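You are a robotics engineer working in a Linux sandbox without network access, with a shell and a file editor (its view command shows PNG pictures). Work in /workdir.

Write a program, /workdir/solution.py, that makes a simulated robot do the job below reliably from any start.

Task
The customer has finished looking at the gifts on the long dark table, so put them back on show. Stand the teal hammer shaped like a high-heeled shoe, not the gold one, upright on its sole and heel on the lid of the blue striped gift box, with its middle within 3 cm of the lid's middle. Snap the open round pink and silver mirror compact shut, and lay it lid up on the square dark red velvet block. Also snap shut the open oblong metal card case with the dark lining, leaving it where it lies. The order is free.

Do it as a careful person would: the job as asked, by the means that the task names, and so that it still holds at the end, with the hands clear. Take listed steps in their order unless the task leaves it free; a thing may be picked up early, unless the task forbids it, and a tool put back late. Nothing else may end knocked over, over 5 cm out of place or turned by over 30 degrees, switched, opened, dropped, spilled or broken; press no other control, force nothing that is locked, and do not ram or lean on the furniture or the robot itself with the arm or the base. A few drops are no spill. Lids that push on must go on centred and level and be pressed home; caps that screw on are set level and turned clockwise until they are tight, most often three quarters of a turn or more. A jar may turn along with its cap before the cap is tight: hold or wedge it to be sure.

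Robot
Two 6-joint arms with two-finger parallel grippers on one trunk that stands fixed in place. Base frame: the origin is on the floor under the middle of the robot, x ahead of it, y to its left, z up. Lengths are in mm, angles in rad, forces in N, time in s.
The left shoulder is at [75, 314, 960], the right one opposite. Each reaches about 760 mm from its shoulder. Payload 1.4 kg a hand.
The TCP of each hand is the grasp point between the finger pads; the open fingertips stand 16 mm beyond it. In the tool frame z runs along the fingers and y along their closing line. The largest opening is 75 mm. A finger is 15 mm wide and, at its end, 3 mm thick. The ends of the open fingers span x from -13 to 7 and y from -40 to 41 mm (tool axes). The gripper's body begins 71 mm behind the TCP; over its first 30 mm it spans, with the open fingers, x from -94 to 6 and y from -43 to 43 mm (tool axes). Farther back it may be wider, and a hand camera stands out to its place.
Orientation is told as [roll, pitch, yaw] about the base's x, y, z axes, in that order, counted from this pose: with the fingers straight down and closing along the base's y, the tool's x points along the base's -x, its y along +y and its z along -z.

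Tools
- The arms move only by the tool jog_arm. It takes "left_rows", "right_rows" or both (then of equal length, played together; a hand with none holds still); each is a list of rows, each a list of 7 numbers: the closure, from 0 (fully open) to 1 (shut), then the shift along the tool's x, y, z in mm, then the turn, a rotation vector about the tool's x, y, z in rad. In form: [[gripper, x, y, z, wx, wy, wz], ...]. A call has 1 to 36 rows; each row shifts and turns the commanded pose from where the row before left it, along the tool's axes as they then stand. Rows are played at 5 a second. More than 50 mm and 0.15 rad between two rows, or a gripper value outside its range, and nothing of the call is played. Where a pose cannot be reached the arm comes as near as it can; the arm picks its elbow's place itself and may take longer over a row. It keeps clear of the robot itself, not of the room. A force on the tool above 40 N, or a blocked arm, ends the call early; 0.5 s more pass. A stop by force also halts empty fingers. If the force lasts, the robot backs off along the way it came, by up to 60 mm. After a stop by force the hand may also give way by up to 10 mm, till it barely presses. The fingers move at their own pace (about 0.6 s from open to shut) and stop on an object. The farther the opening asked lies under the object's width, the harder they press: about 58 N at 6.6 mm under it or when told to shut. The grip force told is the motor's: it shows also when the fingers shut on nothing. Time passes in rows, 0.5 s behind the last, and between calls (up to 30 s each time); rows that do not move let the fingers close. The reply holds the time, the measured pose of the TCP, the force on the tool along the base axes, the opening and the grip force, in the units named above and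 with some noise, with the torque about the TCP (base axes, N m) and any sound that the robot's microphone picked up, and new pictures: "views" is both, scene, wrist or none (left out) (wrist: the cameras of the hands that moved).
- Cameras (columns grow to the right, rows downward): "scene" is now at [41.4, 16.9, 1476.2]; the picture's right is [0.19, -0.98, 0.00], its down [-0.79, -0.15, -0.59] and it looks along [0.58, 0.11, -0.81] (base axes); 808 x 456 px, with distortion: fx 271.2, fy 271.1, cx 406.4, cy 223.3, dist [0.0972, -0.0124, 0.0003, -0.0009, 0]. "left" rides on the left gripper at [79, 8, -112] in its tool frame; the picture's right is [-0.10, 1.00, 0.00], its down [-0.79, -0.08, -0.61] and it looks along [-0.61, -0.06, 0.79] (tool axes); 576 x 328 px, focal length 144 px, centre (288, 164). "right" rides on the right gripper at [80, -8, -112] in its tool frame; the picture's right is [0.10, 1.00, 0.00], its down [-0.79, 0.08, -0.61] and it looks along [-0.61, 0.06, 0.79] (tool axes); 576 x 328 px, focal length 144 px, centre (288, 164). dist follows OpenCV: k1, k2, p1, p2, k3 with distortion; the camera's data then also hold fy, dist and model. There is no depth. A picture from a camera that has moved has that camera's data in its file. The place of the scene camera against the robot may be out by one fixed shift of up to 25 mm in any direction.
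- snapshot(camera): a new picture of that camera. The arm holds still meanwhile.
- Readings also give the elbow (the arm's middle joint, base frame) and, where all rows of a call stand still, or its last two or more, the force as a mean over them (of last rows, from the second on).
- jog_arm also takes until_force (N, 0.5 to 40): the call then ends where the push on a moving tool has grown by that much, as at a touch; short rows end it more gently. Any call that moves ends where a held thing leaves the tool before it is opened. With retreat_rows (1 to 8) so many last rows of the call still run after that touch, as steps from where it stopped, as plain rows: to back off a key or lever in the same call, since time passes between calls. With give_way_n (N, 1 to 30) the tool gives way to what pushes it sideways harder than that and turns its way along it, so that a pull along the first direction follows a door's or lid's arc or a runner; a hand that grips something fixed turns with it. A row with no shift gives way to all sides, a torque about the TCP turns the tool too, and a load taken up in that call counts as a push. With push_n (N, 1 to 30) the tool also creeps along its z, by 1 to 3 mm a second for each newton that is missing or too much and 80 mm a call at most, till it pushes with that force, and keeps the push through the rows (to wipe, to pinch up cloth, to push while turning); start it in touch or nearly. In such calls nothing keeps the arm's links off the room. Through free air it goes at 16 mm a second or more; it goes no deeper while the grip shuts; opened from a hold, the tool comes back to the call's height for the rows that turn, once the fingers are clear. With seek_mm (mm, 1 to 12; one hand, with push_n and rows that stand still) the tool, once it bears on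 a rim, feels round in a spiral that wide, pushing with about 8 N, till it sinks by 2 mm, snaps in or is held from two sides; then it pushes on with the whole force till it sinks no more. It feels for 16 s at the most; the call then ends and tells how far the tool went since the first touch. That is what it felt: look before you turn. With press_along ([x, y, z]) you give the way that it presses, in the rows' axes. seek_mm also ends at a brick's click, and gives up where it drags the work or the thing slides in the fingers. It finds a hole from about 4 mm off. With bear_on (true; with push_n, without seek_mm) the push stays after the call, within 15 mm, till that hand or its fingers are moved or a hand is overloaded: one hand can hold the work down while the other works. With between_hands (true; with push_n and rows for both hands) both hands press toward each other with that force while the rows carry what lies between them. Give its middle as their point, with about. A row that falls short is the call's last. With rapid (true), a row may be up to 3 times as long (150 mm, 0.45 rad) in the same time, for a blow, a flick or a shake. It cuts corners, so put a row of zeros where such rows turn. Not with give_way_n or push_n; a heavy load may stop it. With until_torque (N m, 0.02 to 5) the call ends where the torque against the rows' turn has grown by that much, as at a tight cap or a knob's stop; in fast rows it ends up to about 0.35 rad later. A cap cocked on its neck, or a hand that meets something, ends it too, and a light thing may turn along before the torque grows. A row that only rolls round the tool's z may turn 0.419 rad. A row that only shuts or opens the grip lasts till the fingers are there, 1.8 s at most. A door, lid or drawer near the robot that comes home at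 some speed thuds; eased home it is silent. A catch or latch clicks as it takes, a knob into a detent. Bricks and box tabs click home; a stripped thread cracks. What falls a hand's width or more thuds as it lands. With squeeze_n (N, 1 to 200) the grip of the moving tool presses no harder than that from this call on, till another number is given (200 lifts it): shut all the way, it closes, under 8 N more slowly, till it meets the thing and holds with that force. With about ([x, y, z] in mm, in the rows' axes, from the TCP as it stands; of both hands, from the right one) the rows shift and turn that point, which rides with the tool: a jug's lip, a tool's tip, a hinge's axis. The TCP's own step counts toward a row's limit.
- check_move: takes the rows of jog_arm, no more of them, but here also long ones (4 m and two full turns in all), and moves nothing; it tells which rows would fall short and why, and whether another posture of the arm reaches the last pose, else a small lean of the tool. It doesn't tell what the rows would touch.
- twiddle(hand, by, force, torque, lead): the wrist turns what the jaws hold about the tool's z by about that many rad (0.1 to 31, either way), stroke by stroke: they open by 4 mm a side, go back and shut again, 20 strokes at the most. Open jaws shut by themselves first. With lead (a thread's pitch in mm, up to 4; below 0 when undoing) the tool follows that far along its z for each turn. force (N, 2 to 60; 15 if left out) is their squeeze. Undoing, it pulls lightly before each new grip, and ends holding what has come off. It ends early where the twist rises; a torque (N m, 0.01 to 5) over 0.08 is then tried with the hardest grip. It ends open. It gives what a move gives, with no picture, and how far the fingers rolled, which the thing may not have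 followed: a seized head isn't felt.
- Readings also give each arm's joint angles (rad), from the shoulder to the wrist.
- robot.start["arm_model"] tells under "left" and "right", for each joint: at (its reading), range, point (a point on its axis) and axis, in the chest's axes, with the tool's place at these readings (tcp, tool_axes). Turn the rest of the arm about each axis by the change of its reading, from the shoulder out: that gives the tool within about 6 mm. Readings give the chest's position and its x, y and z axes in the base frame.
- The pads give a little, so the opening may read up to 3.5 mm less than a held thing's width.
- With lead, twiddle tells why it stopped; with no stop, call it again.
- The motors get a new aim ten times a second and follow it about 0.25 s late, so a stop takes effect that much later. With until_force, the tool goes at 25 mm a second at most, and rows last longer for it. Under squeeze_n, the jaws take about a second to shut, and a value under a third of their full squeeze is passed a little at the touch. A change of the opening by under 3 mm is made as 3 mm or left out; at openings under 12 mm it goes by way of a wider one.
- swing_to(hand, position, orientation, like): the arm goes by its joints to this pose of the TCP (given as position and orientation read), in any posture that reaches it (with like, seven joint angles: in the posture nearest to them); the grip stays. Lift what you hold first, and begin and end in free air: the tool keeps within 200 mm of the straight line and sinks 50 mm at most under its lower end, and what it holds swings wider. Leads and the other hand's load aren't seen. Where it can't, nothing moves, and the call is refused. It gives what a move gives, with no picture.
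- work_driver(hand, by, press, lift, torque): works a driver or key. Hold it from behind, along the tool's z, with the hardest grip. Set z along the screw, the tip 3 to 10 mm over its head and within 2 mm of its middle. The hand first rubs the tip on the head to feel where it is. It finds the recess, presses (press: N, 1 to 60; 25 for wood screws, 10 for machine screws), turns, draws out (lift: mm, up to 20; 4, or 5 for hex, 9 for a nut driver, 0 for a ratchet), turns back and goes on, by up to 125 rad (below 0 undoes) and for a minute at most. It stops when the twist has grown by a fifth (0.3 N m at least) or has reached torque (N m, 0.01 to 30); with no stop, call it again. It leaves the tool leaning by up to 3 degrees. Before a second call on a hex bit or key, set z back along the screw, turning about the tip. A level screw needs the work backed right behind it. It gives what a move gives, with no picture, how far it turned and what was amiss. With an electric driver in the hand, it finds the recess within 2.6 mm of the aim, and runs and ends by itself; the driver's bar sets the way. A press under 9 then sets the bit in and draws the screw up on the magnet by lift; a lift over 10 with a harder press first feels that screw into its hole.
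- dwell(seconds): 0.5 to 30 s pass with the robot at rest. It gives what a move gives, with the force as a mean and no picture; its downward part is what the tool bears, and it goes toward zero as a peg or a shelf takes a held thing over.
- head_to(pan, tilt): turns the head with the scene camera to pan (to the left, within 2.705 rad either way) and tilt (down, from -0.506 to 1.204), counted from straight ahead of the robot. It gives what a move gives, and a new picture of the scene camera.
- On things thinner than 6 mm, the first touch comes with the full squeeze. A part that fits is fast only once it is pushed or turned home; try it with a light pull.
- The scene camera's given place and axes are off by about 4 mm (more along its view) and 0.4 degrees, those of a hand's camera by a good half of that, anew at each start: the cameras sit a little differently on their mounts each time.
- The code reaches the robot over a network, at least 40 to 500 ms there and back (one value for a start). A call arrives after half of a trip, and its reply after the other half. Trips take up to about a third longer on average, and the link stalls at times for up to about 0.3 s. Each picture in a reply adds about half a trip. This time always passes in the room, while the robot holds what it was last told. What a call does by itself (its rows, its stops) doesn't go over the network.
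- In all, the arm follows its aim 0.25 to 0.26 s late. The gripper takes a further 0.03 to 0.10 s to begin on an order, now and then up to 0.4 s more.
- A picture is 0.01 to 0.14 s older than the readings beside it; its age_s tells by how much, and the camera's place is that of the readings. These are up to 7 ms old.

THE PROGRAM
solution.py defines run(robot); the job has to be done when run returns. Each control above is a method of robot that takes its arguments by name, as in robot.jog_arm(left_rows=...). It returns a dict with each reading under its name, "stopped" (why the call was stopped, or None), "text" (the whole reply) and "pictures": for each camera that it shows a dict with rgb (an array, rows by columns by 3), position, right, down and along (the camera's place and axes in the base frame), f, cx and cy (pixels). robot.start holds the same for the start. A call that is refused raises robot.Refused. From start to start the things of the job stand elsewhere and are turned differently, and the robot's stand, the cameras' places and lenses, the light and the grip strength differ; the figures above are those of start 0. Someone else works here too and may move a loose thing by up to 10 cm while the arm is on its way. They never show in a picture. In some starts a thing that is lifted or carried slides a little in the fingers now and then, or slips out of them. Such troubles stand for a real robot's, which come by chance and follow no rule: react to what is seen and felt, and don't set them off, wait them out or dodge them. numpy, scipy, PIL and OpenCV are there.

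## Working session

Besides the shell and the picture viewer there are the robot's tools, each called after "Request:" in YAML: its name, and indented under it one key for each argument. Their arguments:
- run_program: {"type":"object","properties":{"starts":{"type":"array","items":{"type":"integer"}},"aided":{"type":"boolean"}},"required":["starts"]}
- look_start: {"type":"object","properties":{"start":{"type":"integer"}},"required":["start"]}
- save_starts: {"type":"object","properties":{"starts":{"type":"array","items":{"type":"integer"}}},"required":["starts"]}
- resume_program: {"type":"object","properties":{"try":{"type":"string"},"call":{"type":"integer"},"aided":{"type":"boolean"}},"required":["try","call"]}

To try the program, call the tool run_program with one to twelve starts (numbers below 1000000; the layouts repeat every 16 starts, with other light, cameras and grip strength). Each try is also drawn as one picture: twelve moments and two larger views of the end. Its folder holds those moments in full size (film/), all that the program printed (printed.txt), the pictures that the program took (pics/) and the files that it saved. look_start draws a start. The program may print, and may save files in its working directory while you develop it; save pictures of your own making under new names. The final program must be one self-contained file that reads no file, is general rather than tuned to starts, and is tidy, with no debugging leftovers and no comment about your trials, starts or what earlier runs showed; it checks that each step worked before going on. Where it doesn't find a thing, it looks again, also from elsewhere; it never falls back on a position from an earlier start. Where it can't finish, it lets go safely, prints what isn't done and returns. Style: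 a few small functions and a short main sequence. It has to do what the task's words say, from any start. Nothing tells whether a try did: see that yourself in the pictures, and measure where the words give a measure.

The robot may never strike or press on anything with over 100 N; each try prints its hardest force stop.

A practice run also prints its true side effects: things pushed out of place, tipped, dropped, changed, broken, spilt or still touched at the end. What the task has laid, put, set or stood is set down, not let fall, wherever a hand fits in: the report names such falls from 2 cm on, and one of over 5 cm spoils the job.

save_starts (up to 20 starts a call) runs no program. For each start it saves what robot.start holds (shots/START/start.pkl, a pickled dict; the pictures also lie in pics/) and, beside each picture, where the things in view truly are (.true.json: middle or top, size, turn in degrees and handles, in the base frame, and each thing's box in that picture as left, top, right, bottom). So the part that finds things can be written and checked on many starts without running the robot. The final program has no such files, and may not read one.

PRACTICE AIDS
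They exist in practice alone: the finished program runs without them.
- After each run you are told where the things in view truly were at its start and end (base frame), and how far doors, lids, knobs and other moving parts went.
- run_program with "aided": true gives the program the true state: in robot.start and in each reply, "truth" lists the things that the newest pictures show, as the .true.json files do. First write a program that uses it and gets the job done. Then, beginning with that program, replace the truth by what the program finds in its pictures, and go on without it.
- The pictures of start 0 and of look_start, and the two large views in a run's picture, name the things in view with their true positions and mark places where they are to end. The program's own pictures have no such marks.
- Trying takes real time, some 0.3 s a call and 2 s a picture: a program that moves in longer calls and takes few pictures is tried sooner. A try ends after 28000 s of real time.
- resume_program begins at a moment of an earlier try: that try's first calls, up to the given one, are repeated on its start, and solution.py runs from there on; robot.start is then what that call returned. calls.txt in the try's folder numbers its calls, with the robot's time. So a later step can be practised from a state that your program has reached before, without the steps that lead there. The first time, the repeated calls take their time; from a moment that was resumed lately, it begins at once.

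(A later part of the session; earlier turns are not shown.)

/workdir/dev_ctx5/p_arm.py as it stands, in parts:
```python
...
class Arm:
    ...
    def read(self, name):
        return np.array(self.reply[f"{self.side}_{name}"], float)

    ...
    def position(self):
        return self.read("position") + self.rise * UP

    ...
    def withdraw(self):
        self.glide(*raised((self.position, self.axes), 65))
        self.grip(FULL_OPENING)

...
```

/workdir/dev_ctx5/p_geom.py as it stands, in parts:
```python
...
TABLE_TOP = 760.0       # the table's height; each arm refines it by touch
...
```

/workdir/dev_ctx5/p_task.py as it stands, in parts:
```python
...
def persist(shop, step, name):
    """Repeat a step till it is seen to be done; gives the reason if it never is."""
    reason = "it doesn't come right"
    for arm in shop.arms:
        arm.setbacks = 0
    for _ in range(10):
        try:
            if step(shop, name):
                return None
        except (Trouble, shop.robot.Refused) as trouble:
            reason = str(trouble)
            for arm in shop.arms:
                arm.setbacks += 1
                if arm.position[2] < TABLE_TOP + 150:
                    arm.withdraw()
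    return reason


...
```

```bash
cd /workdir/dev && cat p_see.py
```

```text
# ---------------------------------------------------------------- seeing

class View:
    """A picture and its camera.  Solids that hide part of it can be masked out."""

    def __init__(self, picture, table=None):
        self.rgb, self.table = picture["rgb"], table
        self.at = np.array(picture["position"], float)
        self.axes = np.array([picture["right"], picture["down"], picture["along"]], float).T
        self.focal = np.array([picture["f"], picture.get("fy", picture["f"])])
        self.centre = np.array([picture["cx"], picture["cy"]]) - 0.5
        self.dist = np.array(picture.get("dist", np.zeros(5)), float)
        self.free = np.ones(self.rgb.shape[:2], np.uint8)
        log = np.log(cv2.GaussianBlur(self.rgb.astype(np.float32), (0, 0), 0.7) + 8)
        self.colour = np.dstack([log.mean(2), log[..., 0] - log[..., 1], log[..., 2] - log[..., 1]])

    def project(self, points):
        local = (points - self.at) @ self.axes
        xy = local[..., :2] / np.maximum(local[..., 2:], 1e-3)
        r2 = np.minimum((xy ** 2).sum(-1, keepdims=True), 5)
        k1, k2, p1, p2, k3 = self.dist
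        xy = xy * (1 + r2 * (k1 + r2 * (k2 + r2 * k3)) + 2 * xy @ [[p2], [p1]]) + r2 * [p2, p1]
        return np.clip(xy * self.focal + self.centre, -1e4, 1e4)

    def rays(self, pixels):
        xy = cv2.undistortPoints(((pixels - self.centre) / self.focal)[:, None], np.eye(3), self.dist)
        return unit(np.c_[xy[:, 0], np.ones(len(xy))] @ self.axes.T)

    def without(self, solids, margin=3):
        """The view with convex solids masked out."""
        view = copy(self)
        view.free = self.free.copy()
        for points in solids:
            if ((points - self.at) @ self.axes[:, 2]).min() > 1:
                outline = cv2.convexHull(np.int32(self.project(points)))
                cv2.fillConvexPoly(view.free, outline, 0)
                cv2.polylines(view.free, [outline], True, 0, 2 * margin)
        return view

    def sample(self, points):
        """Colours at a grid of points, and which of the points can be seen."""
        pixels = self.project(points).astype(np.float32)
        return (cv2.remap(self.colour, pixels, None, cv2.INTER_LINEAR, borderMode=cv2.BORDER_REPLICATE),
                cv2.remap(self.free, pixels, None, cv2.INTER_NEAREST) > 0)

    def edges(self):
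        """The planes through the camera and each straight edge, and the edges' lengths."""
        grey = 255 * (cv2.cvtColor(self.rgb, cv2.COLOR_RGB2GRAY) / 255) ** 0.6
        ends = cv2.createLineSegmentDetector().detect(grey.astype(np.uint8))[0].reshape(-1, 2, 2).astype(float)
        length = np.linalg.norm(ends[:, 0] - ends[:, 1], axis=1)
        columns, rows = np.int32(ends.mean(1)).T
        keep = (length > 14) & (self.free[rows, columns] > 0)
        return unit(np.cross(self.rays(ends[keep, 0]), self.rays(ends[keep, 1]))), length[keep]


def alignment(normals, length, frames):
    """How much edge length runs along the axes of each of the frames."""
    off = np.abs(normals @ frames).min(-1)
    return (np.exp(-0.5 * (off / 0.012) ** 2) * length).sum(-1)


class Table:
    """The table top, as a band across the room, found in a head picture."""

    def __init__(self, view):
        frames = turn(np.outer(np.radians(np.arange(-45, 45, 0.2)), UP))
        self.axes = frames[alignment(*view.edges(), frames).argmax()]
        depths = np.arange(150.0, 1000.0, 3)
        profile = np.median(view.sample(self.grid(depths, np.linspace(-450, 450, 90)))[0], 0)
        self.usual = np.median(profile[abs(depths - WORK_DISTANCE) < 100], 0)
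        edge = (abs(profile - self.usual) > [0.3, 0.09, 0.09]).any(1)
        self.near = depths[edge & (depths < WORK_DISTANCE)].max(initial=depths[0])
        self.far = depths[edge & (depths > WORK_DISTANCE)].min(initial=depths[-1])
        self.middle = self.axes @ [(self.near + self.far) / 2, 0, TABLE_TOP]

    def grid(self, depths, widths):
        return np.dstack(np.broadcast_arrays(depths, widths[:, None], TABLE_TOP)) @ self.axes.T

    def inside(self, points):
        """How far the points lie from the nearer edge; below zero off the table."""
        return (self.far - self.near) / 2 - abs((points - self.middle) @ self.axes[:, 0])

    def colour(self, view, near):
        """The colour of the top as it looks near a place."""
        colour, seen = view.sample(self.grid(np.linspace(self.near + 25, self.far - 25, 40),
                                             near @ self.axes[:, 1] + np.linspace(-250, 250, 60)))
        seen &= (abs(colour - self.usual) < [0.9, 0.2, 0.17]).all(2)
        return np.median(colour[seen], 0) if seen.sum() > 20 else self.usual

    def backdrop(self, view, rays, colour):
        """Which of the rays pass the far edge and show the colour of the wall behind it."""
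        ground = view.at + rays * (TABLE_TOP - view.at[2]) / np.minimum(rays[..., 2:], -1e-3)
        across = np.median(ground @ self.axes[:, 1]) + np.linspace(-250, 250, 30)
        wall, seen = view.sample(self.grid(self.far + np.linspace(20, 200, 20), across))
        like_wall = (abs(colour - np.median(wall[seen], 0)) < [0.22, 0.07, 0.07]).all(2) if seen.any() else False
        return like_wall & (ground @ self.axes[:, 0] > self.far - 15)


def camera_skew(view, room):
    """The small turn of a camera that lines the edges in its picture up with the room."""
    normals, length = view.edges()
    steps = np.radians(np.arange(-9.0, 9.1))
    turns = turn(block(steps, steps, steps))
    skew = turns[alignment(normals, length, turns.transpose(0, 2, 1) @ room).argmax()]
    noise = np.hypot(0.002, 1.3 * length ** -1.5)
    for slack in (0.01, 0.006, 0.003, 0, 0):
        turned = normals @ skew.T
        along = room.T[np.abs(turned @ room).argmin(1)]
        off, variance = (turned * along).sum(1), noise ** 2 + slack ** 2
        slope = np.cross(turned, along)
        weighted = slope.T / variance / (1 + off ** 2 / variance / 2) ** 2
        skew = turn(-np.linalg.solve(weighted @ slope + 100 * np.eye(3), weighted @ off)) @ skew
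    return rotvec_of(skew)


INLAYS = ("tack", "ribbon", "label")        # drawn over the rest of a model
WEIGHTS = {"mirror": 0.6, "other": 0.2, "dark": 0.3, "rose": 3, "ribbon": 3, "label": 4}
HALO_WEIGHTS = {"compact": 1.4}             # keeps a small pale thing off a large one


def evidence(colour):
    """For each model colour, a map from -1 (speaks against it) to 1 (shows it).

    The colours come as lightness, redness and blueness, counted from the table's.
    """
    light, red, blue = colour.transpose(2, 0, 1)
    odd = np.maximum.reduce([ramp(light, 0.2, 0.5), ramp(light, -0.5, -0.9), ramp(red, -0.07, -0.17),
                             ramp(red, 0.1, 0.25), ramp(abs(blue), 0.05, 0.13)])
    plain = ramp(red, -0.5, -0.35) * ramp(red, 0.1, 0) * ramp(abs(blue), 0.25, 0.15)
    cold = ramp(red, -0.3, -0.48)
    greenish = ramp(blue + 0.35 * red, 0.04, -0.02)
    shows = {
        "metal": np.maximum(odd * plain, ramp(light, -0.7, -1.1)),
        "bright": ramp(light, 0.15, 0.45) * (1 - cold) * ramp(blue, -0.25, -0.15),
        "white": ramp(light, 0.45, 0.85) * plain,
        "black": ramp(light, -0.3, -0.7) * (1 - cold),
        "teal": cold * greenish * ramp(blue, -0.1, 0),
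        "blue": cold * (1 - greenish) * ramp(light, -0.5, -0.1),
        "gold": ramp(blue, -0.2, -0.35) * ramp(red, -0.17, -0.1) * ramp(light, -0.2, 0.1),
        "lining": ramp(blue, 0.06, 0.14) * ramp(red, 0, -0.06) * (1 - cold) * ramp(light, 0.7, 0.4),
        "velvet": ramp(blue, 0.04, 0.1) * ramp(red, -0.14, -0.06),
    }
    maps = {name: 2 * value - 1 + 0.5 * odd * (1 - value) for name, value in shows.items()}
    maps["tack"] = 2 * np.maximum(ramp(blue, 0.04, -0.04), ramp(light, 0.7, 1.0)) - 1
    maps["rose"] = WEIGHTS["rose"] * (2 * ramp(red, -0.16, -0.04) * ramp(light, 0.25, 0.5) - 1)
    maps["ribbon"] = WEIGHTS["ribbon"] * maps["velvet"]
    maps["label"] = WEIGHTS["label"] * maps["white"]
    maps["mirror"] = odd * (1 - 0.7 * cold) - 0.4
    maps["other"] = 0.6 * odd - 0.4
    maps["dark"] = 0.6 * ramp(light, -0.1, -0.45) - 0.3 - 0.5 * shows["velvet"]
    return maps


class Patch:
    """What a pinhole camera at the view's place would see looking straight at a thing."""

    def __init__(self, view, thing, reach, grain, normal=UP):
        low, high = thing.bounds()
        self.eye, along = view.at, thing.middle - view.at
        right = unit(np.cross(along, view.axes[:, 1]))
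        self.axes = np.column_stack([right, np.cross(unit(along), right), unit(along)])
        self.focal = np.linalg.norm(along) / grain
        self.half = int((np.linalg.norm(np.maximum(high, -low) * [1, 1, 0.5]) * 1.25 + HALO) / grain)
        self.reach = int(np.ceil(reach / grain))
        self.halo = np.ones((2 * int(np.ceil(HALO / grain)) + 1,) * 2, np.uint8)
        steps = np.arange(-self.half - self.reach, self.half + self.reach + 1)
        rays = self.ray(np.dstack(np.meshgrid(steps, steps)))
        colour, self.seen = view.sample(self.eye + rays)
        wall = view.table.backdrop(view, rays, colour)
        colour -= view.table.colour(view, thing.at)
        bare = self.seen & (abs(colour) < [0.4, 0.15, 0.1]).all(2)
        if bare.mean() > 0.1:
            colour -= np.median(colour[bare], 0)
        if KEY_COLOUR[thing.kind] == "metal":
            colour[wall] = 0
        self.maps = {name: np.float32(value * self.seen) for name, value in evidence(colour).items()}
        self.spill = np.maximum(self.maps[KEY_COLOUR[thing.kind]], 0) * HALO_WEIGHTS.get(thing.kind, 1)
        if thing.perched:
            self.spill *= self.maps["velvet"] < 0
        rays = rays[self.half:-self.half, self.half:-self.half]
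        self.shifts = rays / np.maximum(rays @ normal / (along @ normal), 1e-3)[..., None] - along
        self.barred = (np.linalg.norm(self.shifts, axis=2) > reach) | (view.table.inside(thing.at + self.shifts) < 0)

    def ray(self, offset):
        return offset @ self.axes[:, :2].T + self.focal * self.axes[:, 2]

    def draw(self, thing):
        """One silhouette for each colour of the model."""
        parts = [(colour, (thing.place(points) - self.eye) @ self.axes) for colour, points in thing.parts()]
        colours = sorted({colour for colour, _ in parts})
        canvas = np.zeros((2 * self.half + 1,) * 2, np.uint8)
        for colour, points in sorted(parts, key=lambda part: (part[0] in INLAYS, -np.linalg.norm(part[1].mean(0)))):
            pixels = self.focal * points[:, :2] / np.maximum(points[:, 2:], 10) + self.half
            cv2.fillConvexPoly(canvas, cv2.convexHull(np.int32(16 * pixels)), colours.index(colour) + 1, shift=4)
        return {colour: np.float32(canvas == i + 1) for i, colour in enumerate(colours)}

    def match(self, thing):
        """The thing, slid to where it explains most of the picture."""
        shapes = self.draw(thing)
        whole = sum(shapes.values())
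        halo = cv2.dilate(whole, self.halo) - whole
        score = sum(cv2.matchTemplate(self.maps[colour], shape, cv2.TM_CCORR) for colour, shape in shapes.items())
        score -= cv2.matchTemplate(self.spill, halo, cv2.TM_CCORR)
        score[self.barred] -= 1e5
        best = np.unravel_index(score.argmax(), score.shape)
        worth = sum(shape * WEIGHTS.get(colour, 1) for colour, shape in shapes.items()) + 1e-6
        shown = (worth * self.seen[best[0]:, best[1]:][:len(worth), :len(worth)]).sum()
        return replace(thing, at=thing.at + self.shifts[best].round(6), score=score[best],
                       fit=score[best] / max(shown, 0.8 * worth.sum()), shown=shown / worth.sum())


def best(things):
    return max(things, key=lambda thing: thing.score)


def fittest(things):
    return max(things, key=lambda thing: thing.fit)


def best_match(view, variants, reach, grain, normal=UP):
    patch = Patch(view, variants[0], reach, grain, normal)
    if patch.barred.all() or patch.maps[KEY_COLOUR[variants[0].kind]].max() < 0.3:
        variants = variants[:1]
    return best(patch.match(variant) for variant in variants)


def refine(view, thing, reach=14):
    """Shift and turn a thing on its level till it matches best."""
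    for reach, span, grain in ((reach, 12, 2.5), (10, 8, 1.8), (5, 3, 1.2), (3, 1.5, 0.8)):
        variants = [replace(thing, yaw=thing.yaw + span * k) for k in (0, -0.5, 0.5, -1, 1)]
        thing = best_match(view, variants, reach, grain)
    return thing


def refine_across(view, thing):
    """Shift a thing across the line of sight till it matches best."""
    for reach, grain in ((20, 2.0), (10, 1.2), (6, 1.0), (4, 0.8), (3, 0.8)):
        thing = best_match(view, [thing], reach, grain, unit(thing.middle - view.at))
    return thing


def refine_range(view, thing):
    """Place a thing that is seen from close by from its size, whatever its level."""
    for reach, span, grain in [(8, 16, 1.8)] * 3 + [(5, 8, 1.2), (3, 4, 0.8), (2, 2, 0.8)]:
        ray = unit(thing.middle - view.at)
        variants = [replace(thing, at=thing.at + ray * span * k, yaw=thing.yaw + span * j / 4)
                    for k, j in product((0, -0.5, 0.5, -1, 1), (0, -1, 1))]
        thing = best_match(view, variants, reach, grain, ray)
    return thing


def refine_turn(view, thing):
    """Choose between the turns of a thing that differ only in its small parts."""
    yaws = thing.yaw + np.arange(0, 360, LIKE_TURNS.get(thing.kind, 360))
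    return best_match(view, [replace(thing, yaw=yaw) for yaw in yaws], 4, 0.8)


def search(view, guess, reach, swivel=180):
    """The best match for a thing within reach (x, y) of a guess, and within swivel of its yaw."""
    tile = np.linalg.norm(guess.at - view.at) / 12
    xs, ys = (2 * tile * (np.arange(n) - (n - 1) / 2) for n in np.ceil(np.broadcast_to(reach, 2) / tile))
    swivel = min(swivel, SYMMETRY.get(guess.kind, 360) / 2)
    yaws = guess.yaw + np.arange(-swivel, swivel + 1, 15.0)
    found = [best_match(view, [replace(guess, at=guess.at + shift, yaw=yaw) for yaw in yaws], 1.5 * tile, 3.5)
             for shift in block(xs, ys, [0])]
    return best(refine(view, thing) for thing in sorted(found, key=lambda thing: -thing.score)[:3])
```

```bash
cd /workdir/dev && cat p_arm.py; cat dv.sh; cat ev.py
```

```text
# ---------------------------------------------------------------- the arms
# A pose is (position, axes) of the tool as it truly stands.  The readings are turned from
# that by a few degrees; joint offsets learnt from the hand's pictures make up for it.

CAMERA = np.array([79.0, 0, -112])      # in the tool frame
LEVER = 200.0                           # mm that a rad weighs in the inverse kinematics


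def hand_solids(opening):
    def finger(side):
        return np.vstack([block(xs, side * (opening / 2 + np.array([0, width])), [z]) for xs, width, z in
                          (([-5, 1], 2, FINGERTIP), ([-13, 7], 7, -8), ([-55, 6], 24, -71))])
    return [finger(1), finger(-1), block([-94, 6], [-48, 48], [-101, -71]), block([-74, -15], [-30, 30], [-170, -101])]


def outline(solids):
    """Points along the lines between the corners of convex solids, some 6 mm apart."""
    shares = np.linspace(0, 1, 9)[:, None, None, None]
    points = np.vstack([(shares * s[:, None] + (1 - shares) * s).reshape(-1, 3) for s in solids])
    return points[np.unique(np.round(points / 14), axis=0, return_index=True)[1]]


def raised(pose, height):
    """The pose higher up, and a little drawn back if the fingers lean, which eases the reach."""
    return pose[0] + height * (UP - pose[1][:, 2] * [0.5, 0.5, 0]), pose[1]


class Trouble(Exception):
    """A step can't be carried on as it stands."""


class Arm:
    def __init__(self, robot, side):
        self.robot, self.side, self.reply = robot, side, robot.start
        model = {name: np.array(value, float) for name, value in robot.start["arm_model"][side].items()}
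        chest, chest_axes = np.array(robot.start["chest position"]), np.array(robot.start["chest axes"])
        self.used = model["axis"].any(1)
        self.rest, self.limits = model["at"][self.used], model["range"][self.used].T
        self.pivots = model["point"][self.used] @ chest_axes + chest
        self.hinges = unit(model["axis"][self.used] @ chest_axes)
        self.tcp, self.tool = model["tcp"] @ chest_axes + chest, turn(rotvec_of((model["tool_axes"] @ chest_axes).T))
        self.sightings, self.offsets = [], np.zeros(len(self.rest))
        self.rise = 0.0         # true height less read height
        self.opening = FULL_OPENING
        self.load = []          # the parts of a held thing, in the tool frame
        self.heard = ""
        self.setbacks = 0       # how often the present step has gone wrong

    def read(self, name):
        return np.array(self.reply[f"{self.side}_{name}"], float)

    @property
    def joints(self):
        return self.read("joint angles")[self.used]

    @property
    def position(self):
        return self.read("position") + self.rise * UP

    @property
    def read_axes(self):
        return Rotation.from_euler("xyz", self.read("orientation")).as_matrix() @ FINGERS_DOWN

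    @property
    def axes(self):
        return self.skew(self.joints) @ self.read_axes

    def bearing(self, point):
        x, y, _ = point - self.pivots[0]
        return np.degrees(np.arctan2(y, x))

    def chain(self, joints):
        """Position, axes as read, and Jacobian of the tool for each row of joint angles."""
        rot, shift, hinges, pivots = np.eye(3)[None].repeat(len(joints), 0), 0, [], []
        for hinge, pivot, angle in zip(self.hinges, self.pivots, (joints - self.rest).T):
            hinges.append(rot @ hinge)
            pivots.append(rot @ pivot + shift)
            rot = rot @ turn(np.outer(angle, hinge))
            shift = pivots[-1] - rot @ pivot
        tcp, hinges = rot @ self.tcp + shift, np.stack(hinges, 2)
        sweeps = np.cross(hinges, tcp[..., None] - np.stack(pivots, 2), axis=1)
        return tcp + self.rise * UP, rot @ self.tool, np.concatenate([sweeps, hinges], 1)

    def skew(self, joints):
        return turn(self.chain(joints[None])[2][0, 3:] @ self.offsets)

    def solve(self, positions, axes):
        """Joint angles for many poses at once, and how far each is missed."""
        joints, weights = np.tile(self.rest, (len(positions), 1)), np.repeat([1, LEVER], 3)
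        for _ in range(40):
            tcp, tool, jacobian = self.chain(joints)
            tool = turn(jacobian[:, 3:] @ self.offsets) @ tool
            miss = np.c_[positions - tcp, rotvec_of(axes @ tool.transpose(0, 2, 1))] * weights
            slope = jacobian.transpose(0, 2, 1) * weights
            step = np.linalg.solve(slope @ slope.transpose(0, 2, 1) + 100 * np.eye(6), slope @ miss[..., None])[..., 0]
            joints = np.clip(joints + step / np.maximum(1, abs(step).max(1, keepdims=True) / 0.4), *self.limits)
        return joints, np.linalg.norm(miss, axis=1)

    def strain(self, positions, axes):
        """A cost for poses with a stretched elbow or a joint near its end; infinite beyond reach."""
        joints, miss = self.solve(positions, axes)
        room = np.minimum(joints - self.limits[0], self.limits[1] - joints).min(1)
        return np.where(miss < 2, 100 * ramp(joints[:, 2], 1.2, 0.3) ** 2 + 40 * ramp(room, 0.35, 0) ** 2, np.inf)

    def clearance(self, positions, axes, things, opening):
        """The least distance from the hand and its load to the things, for each pose."""
        solids = hand_solids(opening) + [block([6, 94], [-22, 22], [-127, -97]), *self.load]
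        points = positions[:, None] + outline(solids) @ axes.transpose(0, 2, 1)
        least = np.full(len(points), 60.0)
        for thing in things:
            near = np.linalg.norm(points - thing.at, axis=2) < 180
            gaps = np.full(near.shape, np.inf)
            gaps[near] = thing.distance(points[near])
            least = np.minimum(least, gaps.min(1))
        return least

    def look(self, table):
        """A view from the hand's camera, set right by the room's edges."""
        self.play([(self.position, self.read_axes)], views="wrist")
        solids = [s @ self.read_axes.T + self.read("position") for s in hand_solids(self.read("width")) + self.load]
        view = View(self.reply["pictures"][self.side], table).without(solids)
        self.sightings.append((self.chain(self.joints[None])[2][0, 3:], camera_skew(view, table.axes)))
        slopes, skews = (np.array(column) for column in zip(*self.sightings))
        trust = fresh = 0.9 ** np.arange(len(skews))[::-1]
        for _ in range(8):
            self.offsets = np.linalg.solve(np.einsum("n,nij,nik->jk", trust, slopes, slopes) + 0.01 * np.eye(6),
                                           np.einsum("n,nij,ni->j", trust, slopes, skews))
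            trust = fresh / (1 + ((skews - slopes @ self.offsets) ** 2).sum(1) / 0.015 ** 2)
        view.at = self.position + self.skew(self.joints) @ (view.at - self.read("position"))
        view.axes = self.skew(self.joints) @ view.axes
        return view

    def gauge_height(self, view, thing):
        """Learn the hand's true height from how large a thing looks; gives the thing's place by that."""
        ranged = refine_range(view, thing)
        error = ranged.at[2] - thing.at[2]
        if abs(self.rise - error) > 22:
            return thing
        self.rise -= error
        view.at[2] -= error
        return replace(ranged, at=np.r_[ranged.at[:2], thing.at[2]])

    def play(self, path, **options):
        """Go through a list of (position, axes as read), counted from the present reading."""
        rows, closure = [], 1 - self.opening / FULL_OPENING
        for (here, axes), (there, next_axes) in zip([(self.position, self.read_axes)] + path, path):
            rows.append([float(v) for v in (closure, *(there - here) @ axes, *rotvec_of(axes.T @ next_axes))])
        for first in range(0, len(rows), 36):
            self.reply = self.robot.jog_arm(**{f"{self.side}_rows": rows[first:first + 36]}, **options)
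            self.heard += str(self.reply.get("heard", ""))
            if self.load and self.read("width") < 8:
                self.load = []
                raise Trouble("it slipped out of the fingers")
            if self.reply["stopped"]:
                break

    def line(self, start, end, pace):
        """Poses from one pose to another, with a soft start and end."""
        shift, spin = end[0] - start[0], rotvec_of(end[1] @ start[1].T)
        count = int(1.6 * max(np.linalg.norm(shift) / pace, np.linalg.norm(spin) / 0.1)) + 1
        shares = (1 - np.cos(np.linspace(0, np.pi, count + 1)[1:])) / 2
        return [(start[0] + s * shift, turn(s * spin) @ start[1]) for s in shares]

    def glide(self, position, axes, pace=20, share=1.0):
        """Go straight toward a pose, by a share of the way, and let the arm come to rest."""
        start = self.position, self.read_axes
        spin = rotvec_of(axes @ self.axes.T)
        path = self.line(start, (start[0] + share * (position - start[0]), turn(share * spin) @ start[1]), pace)
        self.play(path + path[-1:])

    def move(self, position, axes, pace=20, within=2.0):
        """Go straight to a pose and take out what the soft joints leave."""
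        for share in (1, 0.8, 0.7, 0.7, 0.7):
            self.glide(position, axes, pace, share)
            miss = max(np.linalg.norm(position - self.position), 100 * np.linalg.norm(rotvec_of(axes @ self.axes.T)))
            if miss < within or self.reply["stopped"]:
                break
        if miss > within + 10:
            raise Trouble("the hand can't get there")

    def travel(self, position, axes, things):
        """Go by the joints to a pose in free air, rising first as far as the things demand."""
        goal = self.solve(position[None], axes[None])[0][0]
        for _ in range(3):
            count = int(1.6 * abs(goal - self.joints).max() / 0.08) + 2
            shares = (1 - np.cos(np.linspace(0, np.pi, count)))[:, None] / 2
            points, tools, _ = self.chain(self.joints + shares * (goal - self.joints))
            points += (1 - shares) * (self.position - points[0])
            for height in min(self.position[2], position[2]) + np.arange(0, 200, 10):
                points[:, 2] = np.maximum(points[:, 2], height)
                if self.clearance(points, self.skew(goal) @ tools, things, self.opening).min() > 34:
                    break
            if points[0, 2] > self.position[2] + 6:
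                self.move(points[0], self.axes, pace=25, within=12)
            poses = [(self.position, self.read_axes)] + list(zip(points, tools))[1:]
            self.play([pose for a, b in zip(poses, poses[1:]) for pose in self.line(a, b, 70)])
            if np.linalg.norm(self.position - points[-1]) < 40:
                return self.move(position, axes, within=4)
        raise Trouble("the arm can't get there")

    def grip(self, opening, **options):
        self.opening = opening
        self.play([(self.position, self.read_axes)] * 2, **options)

    def let_go(self):
        """Let the load settle between barely parted fingers, then open them and rise."""
        if self.load:
            self.load, width = [], self.read("width")
            self.grip(width + 6)
            self.grip(np.clip(width + 9, 55, FULL_OPENING))
        self.withdraw()

    def withdraw(self):
        self.glide(*raised((self.position, self.axes), 65))
        self.grip(FULL_OPENING)

    def touch_down(self, position, axes, beyond):
        """Sink toward a pose till something bears the hand, and rest there lightly.

        Gives the height of the touch over the pose, or None if there was none so far past it.
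        """
        if self.position[2] > position[2] + 16:
            self.glide(position + 12 * UP, axes, pace=10)
        lag = 0.0
        while (height := self.position[2] - position[2]) > -beyond:
            if lag > 7 + np.clip(height, 0, 10):
                self.glide(np.r_[position[:2], self.position[2] + lag / 0.8], self.axes, share=0.8)
                return height
            if lag < 3:
                self.glide(np.r_[position[:2], self.position[2] - 4 / 0.7], axes, share=0.7)
            else:
                self.glide(self.position - 4 * UP, self.axes)
            lag = max(0.0, lag + 3.5 - (position[2] + height - self.position[2]))
        return None
#!/bin/bash
cd /workdir/dev; ./mk.sh p_geom.py p_things.py p_see.py p_arm.py p_task.py d_log.py
# ev.py pattern : summary of aided runs
import db;from lib import *
S=load_parts('p_geom','p_things')
for r in sorted(db.runs(sys.argv[1]),key=lambda r:int(r.split('start')[1].split('_')[0])):
    L=load(r);TL=truth_log(L);tr=open(f'/workdir/runs/{r}/trace.txt').read().split('\n')
    T=[true_things(S,t) for t in TL];s=''
    if 'compact' in T[-1]:
        c=[t['compact'] for t in T];k=[j for j in range(1,len(c)) if c[j].lid!=c[j-1].lid]
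        if k: s+=f" lid slid {np.linalg.norm(c[k[-1]].at-c[k[0]-1].at):.0f}"
        e=T[-1];f=[t['now'] for t in TL[-1] if t['name']=='velvet corner']
        s+=f" | case {np.linalg.norm(e['case'].at-T[0]['case'].at):.0f} lid {e['case'].lid} | comp {((e['compact'].at-e['velvet block'].at)@e['velvet block'].axes).round()} flap {f}"
        if 'teal hammer' in e: s+=f" | ham {((e['teal hammer'].at-e['blue box'].at)@e['teal hammer'].axes).round()}"
    print(r,f"{len(L)} calls {L[-1][2].get('time',0):.0f}s",s)
    for l in tr:
        if any(k in l for k in('TROUBLE','Not done','Error','stopped')): print('     ',l[:150])
```

```bash
cd /workdir/dev && python3 - <<'E'
s=open('p_task.py').read()
old="""                if arm.position[2] < TABLE_TOP + 150:
                    arm.withdraw()
"""
new="""                if arm.position[2] < TABLE_TOP + 150:
                    with suppress(Trouble, shop.robot.Refused):
                        arm.withdraw()
"""
assert old in s
open('p_task.py','w').write(s.replace(old,new))
E
./mk.sh p_geom.py p_things.py p_see.py p_arm.py p_task.py; grep -n "note(\|truth\|open(\|pickle\|print" ../solution.py; awk 'length>120' ../solution.py | wc -l; python3 -m pyflakes ../solution.py 2>&1 | head
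```

```text
1084 ../solution.py
64:# its footprint; x runs from heel to toe, or from the hinge to the catch.
1082:            print(f"Not done: {job}: {reason}.")
0
python3.13: No module named pyflakes
```

Request:
run_program:
  starts: [100,101,102,103,104,105,106,107,108,109,110,111]
  aided: false

```text
start 100: the program ran to its end; ended at 421 s after 207 calls; force stops 0; side effects: none; picture: runs/018_start100/film.png
truly, at the start (base frame, mm): shoe hammer middle [688.0, 261.0, 798.0], turned 0.0 degrees; stock box lid middle [660.0, 80.0, 823.0], turned -90.0 degrees; pink mirror compact lid middle [431.0, -142.0, 793.0], turned to 100.1 degrees (shut 0.0, open 115.0); mirror compact middle [421.0, -109.0, 763.0], turned -163.0 degrees; velvet plinth middle [639.0, -123.0, 775.0], turned 58.0 degrees; teal card case lid middle [500.0, 123.0, 803.0], turned to 100.0 degrees (shut 0.0, open 115.0); card case middle [500.0, 80.0, 765.0], turned -90.0 degrees; shoe hammer middle [625.0, 450.0, 798.0], turned 0.0 degrees; order pad middle [470.0, 726.0, 766.0], turned -86.0 degrees; velvet corner middle [629.0, -81.0, 791.0], turned to 14.0 degrees (shut 0.0, open 26.0)
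truly, at the end (base frame, mm): shoe hammer middle [671.0, 71.0, 871.0], turned -56.0 degrees; stock box lid middle [660.0, 80.0, 823.0], turned -90.0 degrees; pink mirror compact lid middle [640.0, -131.0, 800.0], turned to -0.0 degrees (shut 0.0, open 115.0); mirror compact middle [640.0, -131.0, 793.0], turned -174.0 degrees; velvet plinth middle [638.0, -123.0, 775.0], turned 58.0 degrees; teal card case lid middle [500.0, 79.0, 773.0], turned to -0.0 degrees (shut 0.0, open 115.0); order pad middle [470.0, 726.0, 766.0], turned -86.0 degrees; stock box lid middle [550.0, -526.0, 815.0], turned -89.0 degrees
truly, parts that move: pink mirror compact lid turns from 0 (shut) to 115 (open) degrees: 100.1 at the start, -0 to 100.1 on the way, -0 at the end; teal card case lid turns from 0 (shut) to 115 (open) degrees: 100 at the start, -0 to 100 on the way, -0 at the end; velvet corner turns from 0 (shut) to 26 (open) degrees: 14 at the start, 13.9 to 14 on the way, 13.9 at the end; brass tack slides from 0 (shut) to 9 (open) mm: 0 at the start, 0 to 0 on the way, 0 at the end

start 101: the program ran to its end; ended at 369 s after 175 calls; force stops 0; side effects: none; picture: runs/018_start101/film.png
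truly, at the start (base frame, mm): shoe hammer middle [586.0, 410.0, 798.0], turned 0.0 degrees; stock box lid middle [640.0, 162.0, 823.0], turned -90.0 degrees; pink mirror compact lid middle [490.0, -167.0, 793.0], turned to 100.1 degrees (shut 0.0, open 115.0); mirror compact middle [485.0, -201.0, 763.0], turned -9.0 degrees; velvet plinth middle [670.0, -131.0, 775.0], turned 95.0 degrees; teal card case lid middle [480.0, 205.0, 803.0], turned to 100.0 degrees (shut 0.0, open 115.0); shoe hammer middle [605.0, 532.0, 798.0], turned 0.0 degrees; velvet corner middle [636.0, -103.0, 791.0], turned to 14.0 degrees (shut 0.0, open 26.0); card case middle [480.0, 162.0, 765.0], turned -90.0 degrees; order pad middle [520.0, 726.0, 766.0], turned -86.0 degrees
truly, at the end (base frame, mm): shoe hammer middle [653.0, 149.0, 871.0], turned -54.0 degrees; stock box lid middle [640.0, 162.0, 823.0], turned -90.0 degrees; pink mirror compact lid middle [672.0, -133.0, 800.0], turned to -0.0 degrees (shut 0.0, open 115.0); mirror compact middle [672.0, -133.0, 793.0], turned -18.0 degrees; velvet plinth middle [670.0, -131.0, 775.0], turned 95.0 degrees; teal card case lid middle [480.0, 161.0, 773.0], turned to -0.0 degrees (shut 0.0, open 115.0)
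truly, parts that move: pink mirror compact lid turns from 0 (shut) to 115 (open) degrees: 100.1 at the start, -0 to 100.1 on the way, -0 at the end; teal card case lid turns from 0 (shut) to 115 (open) degrees: 100 at the start, -0 to 100 on the way, -0 at the end; velvet corner turns from 0 (shut) to 26 (open) degrees: 14 at the start, 14 to 14 on the way, 14 at the end; brass tack slides from 0 (shut) to 9 (open) mm: 0 at the start, 0 to 0 on the way, 0 at the end

start 102: the program ran to its end; ended at 343 s after 169 calls; force stops 0; side effects: none; picture: runs/018_start102/film.png
truly, at the start (base frame, mm): shoe hammer middle [457.0, 230.0, 798.0], turned 0.0 degrees; stock box lid middle [627.0, 80.0, 823.0], turned -90.0 degrees; pink mirror compact lid middle [552.0, -77.0, 793.0], turned to 100.1 degrees (shut 0.0, open 115.0); mirror compact middle [527.0, -101.0, 763.0], turned -46.0 degrees; velvet plinth middle [648.0, -266.0, 775.0], turned -18.0 degrees; teal card case lid middle [467.0, 123.0, 803.0], turned to 100.0 degrees (shut 0.0, open 115.0); card case middle [467.0, 80.0, 765.0], turned -90.0 degrees; shoe hammer middle [592.0, 450.0, 798.0], turned 0.0 degrees; order pad middle [470.0, 726.0, 766.0], turned -86.0 degrees; stock box middle [627.0, 80.0, 794.0], turned -90.0 degrees; velvet corner middle [687.0, -247.0, 791.0], turned to 14.0 degrees (shut 0.0, open 26.0)
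truly, at the end (base frame, mm): shoe hammer middle [634.0, 76.0, 871.0], turned -56.0 degrees; stock box lid middle [627.0, 80.0, 823.0], turned -90.0 degrees; pink mirror compact lid middle [642.0, -271.0, 800.0], turned to -0.0 degrees (shut 0.0, open 115.0); mirror compact middle [643.0, -271.0, 793.0], turned -67.0 degrees; velvet plinth middle [648.0, -266.0, 775.0], turned -18.0 degrees; teal card case lid middle [468.0, 79.0, 773.0], turned to -0.0 degrees (shut 0.0, open 115.0); order pad middle [470.0, 726.0, 766.0], turned -86.0 degrees; stock box lid middle [550.0, -526.0, 815.0], turned -89.0 degrees
truly, parts that move: pink mirror compact lid turns from 0 (shut) to 115 (open) degrees: 100.1 at the start, -0 to 100.1 on the way, -0 at the end; teal card case lid turns from 0 (shut) to 115 (open) degrees: 100 at the start, -0 to 100 on the way, -0 at the end; velvet corner turns from 0 (shut) to 26 (open) degrees: 14 at the start, 14 to 14 on the way, 14 at the end; brass tack slides from 0 (shut) to 9 (open) mm: 0 at the start, 0 to 0 on the way, 0 at the end

start 103: the program ran to its end; ended at 376 s after 170 calls; force stops 0; side effects: none; picture: runs/018_start103/film.png
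truly, at the start (base frame, mm): shoe hammer middle [594.0, 478.0, 798.0], turned 0.0 degrees; stock box lid middle [590.0, 202.0, 823.0], turned -90.0 degrees; pink mirror compact lid middle [465.0, -21.0, 793.0], turned to 100.1 degrees (shut 0.0, open 115.0); mirror compact middle [434.0, -4.0, 763.0], turned -119.0 degrees; velvet plinth middle [684.0, -126.0, 775.0], turned -169.0 degrees; teal card case lid middle [430.0, 245.0, 803.0], turned to 100.0 degrees (shut 0.0, open 115.0); shoe hammer middle [555.0, 572.0, 798.0], turned 0.0 degrees; card case middle [430.0, 202.0, 765.0], turned -90.0 degrees; order pad middle [470.0, 776.0, 766.0], turned -86.0 degrees
truly, at the end (base frame, mm): shoe hammer middle [599.0, 192.0, 871.0], turned -56.0 degrees; stock box lid middle [591.0, 201.0, 823.0], turned -90.0 degrees; pink mirror compact lid middle [690.0, -122.0, 800.0], turned to -0.0 degrees (shut 0.0, open 115.0); velvet plinth middle [684.0, -126.0, 775.0], turned -169.0 degrees; teal card case lid middle [430.0, 201.0, 773.0], turned to -0.0 degrees (shut 0.0, open 115.0); shoe hammer middle [555.0, 572.0, 798.0], turned 0.0 degrees; order pad middle [470.0, 776.0, 766.0], turned -86.0 degrees
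truly, parts that move: pink mirror compact lid turns from 0 (shut) to 115 (open) degrees: 100.1 at the start, -0 to 100.1 on the way, -0 at the end; teal card case lid turns from 0 (shut) to 115 (open) degrees: 100 at the start, -0 to 100 on the way, -0 at the end; velvet corner turns from 0 (shut) to 26 (open) degrees: 14 at the start, 13.9 to 14 on the way, 13.9 at the end; brass tack slides from 0 (shut) to 9 (open) mm: 0 at the start, 0 to 0 on the way, 0 at the end

start 104: the program ran to its end; ended at 380 s after 188 calls; force stops 0; side effects: none; picture: runs/018_start104/film.png
truly, at the start (base frame, mm): shoe hammer middle [435.0, 381.0, 798.0], turned 0.0 degrees; stock box lid middle [540.0, 220.0, 823.0], turned -90.0 degrees; pink mirror compact lid middle [443.0, -171.0, 793.0], turned to 100.1 degrees (shut 0.0, open 115.0); mirror compact middle [436.0, -137.0, 763.0], turned -168.0 degrees; velvet plinth middle [409.0, 28.0, 775.0], turned -63.0 degrees; teal card case lid middle [380.0, 263.0, 803.0], turned to 100.0 degrees (shut 0.0, open 115.0); velvet corner middle [450.0, 14.0, 791.0], turned to 14.0 degrees (shut 0.0, open 26.0); shoe hammer middle [505.0, 590.0, 798.0], turned 0.0 degrees; card case middle [380.0, 220.0, 765.0], turned -90.0 degrees; order pad middle [420.0, 776.0, 766.0], turned -86.0 degrees
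truly, at the end (base frame, mm): shoe hammer middle [545.0, 215.0, 871.0], turned -60.0 degrees; stock box lid middle [541.0, 220.0, 823.0], turned -90.0 degrees; pink mirror compact lid middle [404.0, 33.0, 800.0], turned to -0.0 degrees (shut 0.0, open 115.0); velvet plinth middle [409.0, 28.0, 775.0], turned -63.0 degrees; teal card case lid middle [381.0, 218.0, 773.0], turned to -0.0 degrees (shut 0.0, open 115.0); shoe hammer middle [505.0, 590.0, 798.0], turned 0.0 degrees; order pad middle [420.0, 776.0, 766.0], turned -86.0 degrees; stock box lid middle [500.0, -476.0, 815.0], turned -89.0 degrees; stock box middle [500.0, -476.0, 790.0], turned -89.0 degrees
truly, parts that move: pink mirror compact lid turns from 0 (shut) to 115 (open) degrees: 100.1 at the start, -0 to 100.1 on the way, -0 at the end; teal card case lid turns from 0 (shut) to 115 (open) degrees: 100 at the start, -0 to 100 on the way, -0 at the end; velvet corner turns from 0 (shut) to 26 (open) degrees: 14 at the start, 14 to 14 on the way, 14 at the end; brass tack slides from 0 (shut) to 9 (open) mm: 0 at the start, 0 to 0 on the way, 0 at the end

start 105: the program ran to its end; ended at 400 s after 170 calls; force stops 0; side effects: none; picture: runs/018_start105/film.png
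truly, at the start (base frame, mm): shoe hammer middle [497.0, 245.0, 798.0], turned 0.0 degrees; stock box lid middle [590.0, 47.0, 823.0], turned -90.0 degrees; pink mirror compact lid middle [433.0, -102.0, 793.0], turned to 100.1 degrees (shut 0.0, open 115.0); mirror compact middle [419.0, -134.0, 763.0], turned -24.0 degrees; velvet plinth middle [569.0, -179.0, 775.0], turned 51.0 degrees; teal card case lid middle [430.0, 90.0, 803.0], turned to 100.0 degrees (shut 0.0, open 115.0); shoe hammer middle [555.0, 417.0, 798.0], turned 0.0 degrees; velvet corner middle [565.0, -136.0, 791.0], turned to 14.0 degrees (shut 0.0, open 26.0); card case middle [430.0, 47.0, 765.0], turned -90.0 degrees; stock box middle [590.0, 47.0, 794.0], turned -90.0 degrees; stock box lid middle [550.0, -476.0, 815.0], turned -89.0 degrees; order pad middle [470.0, 776.0, 766.0], turned -86.0 degrees
truly, at the end (base frame, mm): shoe hammer middle [597.0, 35.0, 871.0], turned -56.0 degrees; stock box lid middle [591.0, 46.0, 823.0], turned -90.0 degrees; pink mirror compact lid middle [570.0, -192.0, 800.0], turned to -0.0 degrees (shut 0.0, open 115.0); mirror compact middle [571.0, -192.0, 793.0], turned -5.0 degrees; velvet plinth middle [569.0, -179.0, 775.0], turned 51.0 degrees; teal card case lid middle [430.0, 46.0, 773.0], turned to -0.0 degrees (shut 0.0, open 115.0)
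truly, parts that move: pink mirror compact lid turns from 0 (shut) to 115 (open) degrees: 100.1 at the start, -0 to 100.1 on the way, -0 at the end; teal card case lid turns from 0 (shut) to 115 (open) degrees: 100 at the start, -0 to 100 on the way, -0 at the end; velvet corner turns from 0 (shut) to 26 (open) degrees: 14 at the start, 13.9 to 14 on the way, 13.9 at the end

start 106: the program ran to its end; ended at 395 s after 179 calls; force stops 0; side effects: none; picture: runs/018_start106/film.png
truly, at the start (base frame, mm): shoe hammer middle [568.0, 239.0, 798.0], turned 0.0 degrees; stock box lid middle [590.0, 17.0, 823.0], turned -90.0 degrees; pink mirror compact lid middle [462.0, -101.0, 793.0], turned to 100.1 degrees (shut 0.0, open 115.0); mirror compact middle [495.0, -114.0, 763.0], turned 68.0 degrees; velvet plinth middle [590.0, -288.0, 775.0], turned 70.0 degrees; teal card case lid middle [430.0, 60.0, 803.0], turned to 100.0 degrees (shut 0.0, open 115.0); card case middle [430.0, 17.0, 765.0], turned -90.0 degrees; shoe hammer middle [555.0, 387.0, 798.0], turned 0.0 degrees; velvet corner middle [572.0, -249.0, 791.0], turned to 14.0 degrees (shut 0.0, open 26.0); stock box middle [590.0, 17.0, 794.0], turned -90.0 degrees; order pad middle [470.0, 776.0, 766.0], turned -86.0 degrees
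truly, at the end (base frame, mm): shoe hammer middle [596.0, 16.0, 871.0], turned -53.0 degrees; stock box lid middle [590.0, 17.0, 823.0], turned -90.0 degrees; pink mirror compact lid middle [599.0, -295.0, 800.0], turned to -0.0 degrees (shut 0.0, open 115.0); mirror compact middle [599.0, -294.0, 793.0], turned 30.0 degrees; velvet plinth middle [590.0, -288.0, 775.0], turned 70.0 degrees; teal card case lid middle [430.0, 17.0, 773.0], turned to -0.0 degrees (shut 0.0, open 115.0)
truly, parts that move: pink mirror compact lid turns from 0 (shut) to 115 (open) degrees: 100.1 at the start, -0 to 100.1 on the way, -0 at the end; teal card case lid turns from 0 (shut) to 115 (open) degrees: 100 at the start, -0 to 100 on the way, -0 at the end; velvet corner turns from 0 (shut) to 26 (open) degrees: 14 at the start, 14 to 14 on the way, 14 at the end; brass tack slides from 0 (shut) to 9 (open) mm: 0 at the start, 0 to 0 on the way, 0 at the end

start 107: the program ran to its end; ended at 447 s after 195 calls; force stops 0; side effects: none; picture: runs/018_start107/film.png
truly, at the start (base frame, mm): shoe hammer middle [541.0, 379.0, 798.0], turned 0.0 degrees; stock box lid middle [678.0, 80.0, 823.0], turned -90.0 degrees; pink mirror compact lid middle [618.0, -178.0, 793.0], turned to 100.1 degrees (shut 0.0, open 115.0); mirror compact middle [603.0, -146.0, 763.0], turned -155.0 degrees; velvet plinth middle [687.0, -290.0, 775.0], turned 52.0 degrees; teal card case lid middle [518.0, 123.0, 803.0], turned to 100.0 degrees (shut 0.0, open 115.0); card case middle [518.0, 80.0, 765.0], turned -90.0 degrees; stock box middle [678.0, 80.0, 794.0], turned -90.0 degrees
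truly, at the end (base frame, mm): shoe hammer middle [680.0, 78.0, 871.0], turned -56.0 degrees; stock box lid middle [678.0, 80.0, 823.0], turned -90.0 degrees; pink mirror compact lid middle [685.0, -302.0, 800.0], turned to -0.0 degrees (shut 0.0, open 115.0); mirror compact middle [685.0, -302.0, 793.0], turned 114.0 degrees; velvet plinth middle [687.0, -290.0, 775.0], turned 52.0 degrees; teal card case lid middle [518.0, 79.0, 773.0], turned to -0.0 degrees (shut 0.0, open 115.0); order pad middle [470.0, 726.0, 766.0], turned -86.0 degrees; stock box lid middle [550.0, -526.0, 815.0], turned -89.0 degrees
truly, parts that move: pink mirror compact lid turns from 0 (shut) to 115 (open) degrees: 100.1 at the start, -0 to 100.1 on the way, -0 at the end; teal card case lid turns from 0 (shut) to 115 (open) degrees: 100 at the start, -0 to 100 on the way, -0 at the end; velvet corner turns from 0 (shut) to 26 (open) degrees: 14 at the start, 13.9 to 14 on the way, 13.9 at the end; brass tack slides from 0 (shut) to 9 (open) mm: 0 at the start, 0 to 0 on the way, 0 at the end

start 108: the program ran to its end; ended at 388 s after 187 calls; force stops 0; side effects: none; picture: runs/018_start108/film.png
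truly, at the start (base frame, mm): shoe hammer middle [522.0, 268.0, 798.0], turned 0.0 degrees; stock box lid middle [590.0, 89.0, 823.0], turned -90.0 degrees; pink mirror compact lid middle [380.0, -253.0, 793.0], turned to 100.1 degrees (shut 0.0, open 115.0); mirror compact middle [415.0, -247.0, 763.0], turned 99.0 degrees; velvet plinth middle [461.0, -116.0, 775.0], turned 11.0 degrees; teal card case lid middle [430.0, 132.0, 803.0], turned to 100.0 degrees (shut 0.0, open 115.0); velvet corner middle [486.0, -80.0, 791.0], turned to 14.0 degrees (shut 0.0, open 26.0); shoe hammer middle [555.0, 459.0, 798.0], turned 0.0 degrees; card case middle [430.0, 89.0, 765.0], turned -90.0 degrees; stock box lid middle [550.0, -476.0, 815.0], turned -89.0 degrees; stock box middle [590.0, 89.0, 794.0], turned -90.0 degrees; order pad middle [470.0, 776.0, 766.0], turned -86.0 degrees
truly, at the end (base frame, mm): shoe hammer middle [594.0, 81.0, 871.0], turned -55.0 degrees; stock box lid middle [591.0, 89.0, 823.0], turned -90.0 degrees; pink mirror compact lid middle [456.0, -124.0, 800.0], turned to -0.0 degrees (shut 0.0, open 115.0); mirror compact middle [456.0, -124.0, 793.0], turned 64.0 degrees; velvet plinth middle [461.0, -116.0, 775.0], turned 11.0 degrees; teal card case lid middle [431.0, 88.0, 773.0], turned to -0.0 degrees (shut 0.0, open 115.0); order pad middle [470.0, 776.0, 766.0], turned -86.0 degrees; shoe hammer middle [555.0, 459.0, 798.0], turned 0.0 degrees
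truly, parts that move: pink mirror compact lid turns from 0 (shut) to 115 (open) degrees: 100.1 at the start, -0 to 100.1 on the way, -0 at the end; teal card case lid turns from 0 (shut) to 115 (open) degrees: 100 at the start, -0 to 100 on the way, -0 at the end; velvet corner turns from 0 (shut) to 26 (open) degrees: 14 at the start, 14 to 14 on the way, 14 at the end; brass tack slides from 0 (shut) to 9 (open) mm: 0 at the start, 0 to 0 on the way, 0 at the end

start 109: the program ran to its end; ended at 380 s after 175 calls; force stops 0; side effects: none; picture: runs/018_start109/film.png
truly, at the start (base frame, mm): shoe hammer middle [573.0, 205.0, 798.0], turned 0.0 degrees; stock box lid middle [723.0, 80.0, 823.0], turned -90.0 degrees; pink mirror compact lid middle [629.0, -27.0, 793.0], turned to 100.1 degrees (shut 0.0, open 115.0); mirror compact middle [594.0, -30.0, 763.0], turned -85.0 degrees; velvet plinth middle [698.0, -154.0, 775.0], turned 101.0 degrees; teal card case lid middle [563.0, 123.0, 803.0], turned to 100.0 degrees (shut 0.0, open 115.0); card case middle [563.0, 80.0, 765.0], turned -90.0 degrees; velvet corner middle [662.0, -130.0, 791.0], turned to 14.0 degrees (shut 0.0, open 26.0); order pad middle [520.0, 726.0, 766.0], turned -86.0 degrees; shoe hammer middle [688.0, 450.0, 798.0], turned 0.0 degrees
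truly, at the end (base frame, mm): shoe hammer middle [727.0, 78.0, 871.0], turned -46.0 degrees; stock box lid middle [723.0, 80.0, 823.0], turned -90.0 degrees; pink mirror compact lid middle [692.0, -164.0, 800.0], turned to -0.0 degrees (shut 0.0, open 115.0); velvet plinth middle [698.0, -154.0, 775.0], turned 101.0 degrees; teal card case lid middle [565.0, 78.0, 773.0], turned to -0.0 degrees (shut 0.0, open 115.0)
truly, parts that move: pink mirror compact lid turns from 0 (shut) to 115 (open) degrees: 100.1 at the start, -0 to 101.5 on the way, -0 at the end; teal card case lid turns from 0 (shut) to 115 (open) degrees: 100 at the start, -0 to 100 on the way, -0 at the end; velvet corner turns from 0 (shut) to 26 (open) degrees: 14 at the start, 13.9 to 14 on the way, 13.9 at the end; brass tack slides from 0 (shut) to 9 (open) mm: 0 at the start, 0 to 0 on the way, 0 at the end

start 110: the program ran to its end; ended at 328 s after 174 calls; force stops 0; side effects: none; picture: runs/018_start110/film.png
truly, at the start (base frame, mm): shoe hammer middle [618.0, 253.0, 798.0], turned 0.0 degrees; stock box lid middle [590.0, 91.0, 823.0], turned -90.0 degrees; pink mirror compact lid middle [465.0, -46.0, 793.0], turned to 100.1 degrees (shut 0.0, open 115.0); mirror compact middle [463.0, -11.0, 763.0], turned -177.0 degrees; velvet plinth middle [586.0, -113.0, 775.0], turned -167.0 degrees; teal card case lid middle [430.0, 134.0, 803.0], turned to 100.0 degrees (shut 0.0, open 115.0); card case middle [430.0, 91.0, 765.0], turned -90.0 degrees; shoe hammer middle [555.0, 461.0, 798.0], turned 0.0 degrees; velvet corner middle [563.0, -150.0, 791.0], turned to 14.0 degrees (shut 0.0, open 26.0); stock box middle [590.0, 91.0, 794.0], turned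 -90.0 degrees; order pad middle [470.0, 776.0, 766.0], turned -86.0 degrees
truly, at the end (base frame, mm): shoe hammer middle [594.0, 85.0, 871.0], turned -55.0 degrees; stock box lid middle [590.0, 91.0, 823.0], turned -90.0 degrees; pink mirror compact lid middle [594.0, -104.0, 800.0], turned to -0.0 degrees (shut 0.0, open 115.0); mirror compact middle [594.0, -104.0, 793.0], turned 154.0 degrees; velvet plinth middle [586.0, -113.0, 775.0], turned -167.0 degrees; teal card case lid middle [430.0, 91.0, 773.0], turned to -0.0 degrees (shut 0.0, open 115.0); order pad middle [470.0, 776.0, 766.0], turned -86.0 degrees
truly, parts that move: pink mirror compact lid turns from 0 (shut) to 115 (open) degrees: 100.1 at the start, -0 to 100.1 on the way, -0 at the end; teal card case lid turns from 0 (shut) to 115 (open) degrees: 100 at the start, -0 to 100 on the way, -0 at the end; velvet corner turns from 0 (shut) to 26 (open) degrees: 14 at the start, 14 to 14 on the way, 14 at the end; brass tack slides from 0 (shut) to 9 (open) mm: 0 at the start, 0 to 0 on the way, 0 at the end

start 111: the program ran to its end; ended at 339 s after 175 calls; force stops 0; side effects: none; picture: runs/018_start111/film.png
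truly, at the start (base frame, mm): shoe hammer middle [454.0, 485.0, 798.0], turned 0.0 degrees; stock box lid middle [540.0, 201.0, 823.0], turned -90.0 degrees; pink mirror compact lid middle [441.0, 35.0, 793.0], turned to 100.1 degrees (shut 0.0, open 115.0); mirror compact middle [465.0, 10.0, 763.0], turned 44.0 degrees; velvet plinth middle [627.0, 36.0, 775.0], turned 40.0 degrees; teal card case lid middle [380.0, 244.0, 803.0], turned to 100.0 degrees (shut 0.0, open 115.0); shoe hammer middle [505.0, 571.0, 798.0], turned 0.0 degrees; card case middle [380.0, 201.0, 765.0], turned -90.0 degrees; order pad middle [420.0, 776.0, 766.0], turned -86.0 degrees; stock box middle [540.0, 201.0, 794.0], turned -90.0 degrees; velvet corner middle [631.0, 79.0, 791.0], turned to 14.0 degrees (shut 0.0, open 26.0)
truly, at the end (base frame, mm): shoe hammer middle [545.0, 194.0, 871.0], turned -64.0 degrees; stock box lid middle [541.0, 201.0, 823.0], turned -90.0 degrees; pink mirror compact lid middle [625.0, 28.0, 800.0], turned to -0.0 degrees (shut 0.0, open 115.0); mirror compact middle [625.0, 28.0, 793.0], turned 68.0 degrees; velvet plinth middle [627.0, 36.0, 775.0], turned 40.0 degrees; teal card case lid middle [380.0, 201.0, 773.0], turned to -0.0 degrees (shut 0.0, open 115.0); shoe hammer middle [505.0, 571.0, 798.0], turned 0.0 degrees; order pad middle [420.0, 776.0, 766.0], turned -86.0 degrees; stock box lid middle [500.0, -476.0, 815.0], turned -89.0 degrees; stock box middle [500.0, -476.0, 790.0], turned -89.0 degrees
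truly, parts that move: pink mirror compact lid turns from 0 (shut) to 115 (open) degrees: 100.1 at the start, -0 to 100.1 on the way, -0 at the end; teal card case lid turns from 0 (shut) to 115 (open) degrees: 100 at the start, -0 to 100 on the way, -0 at the end; velvet corner turns from 0 (shut) to 26 (open) degrees: 14 at the start, 14 to 14 on the way, 14 at the end; brass tack slides from 0 (shut) to 9 (open) mm: 0 at the start, 0 to 0 on the way, 0 at the end
```

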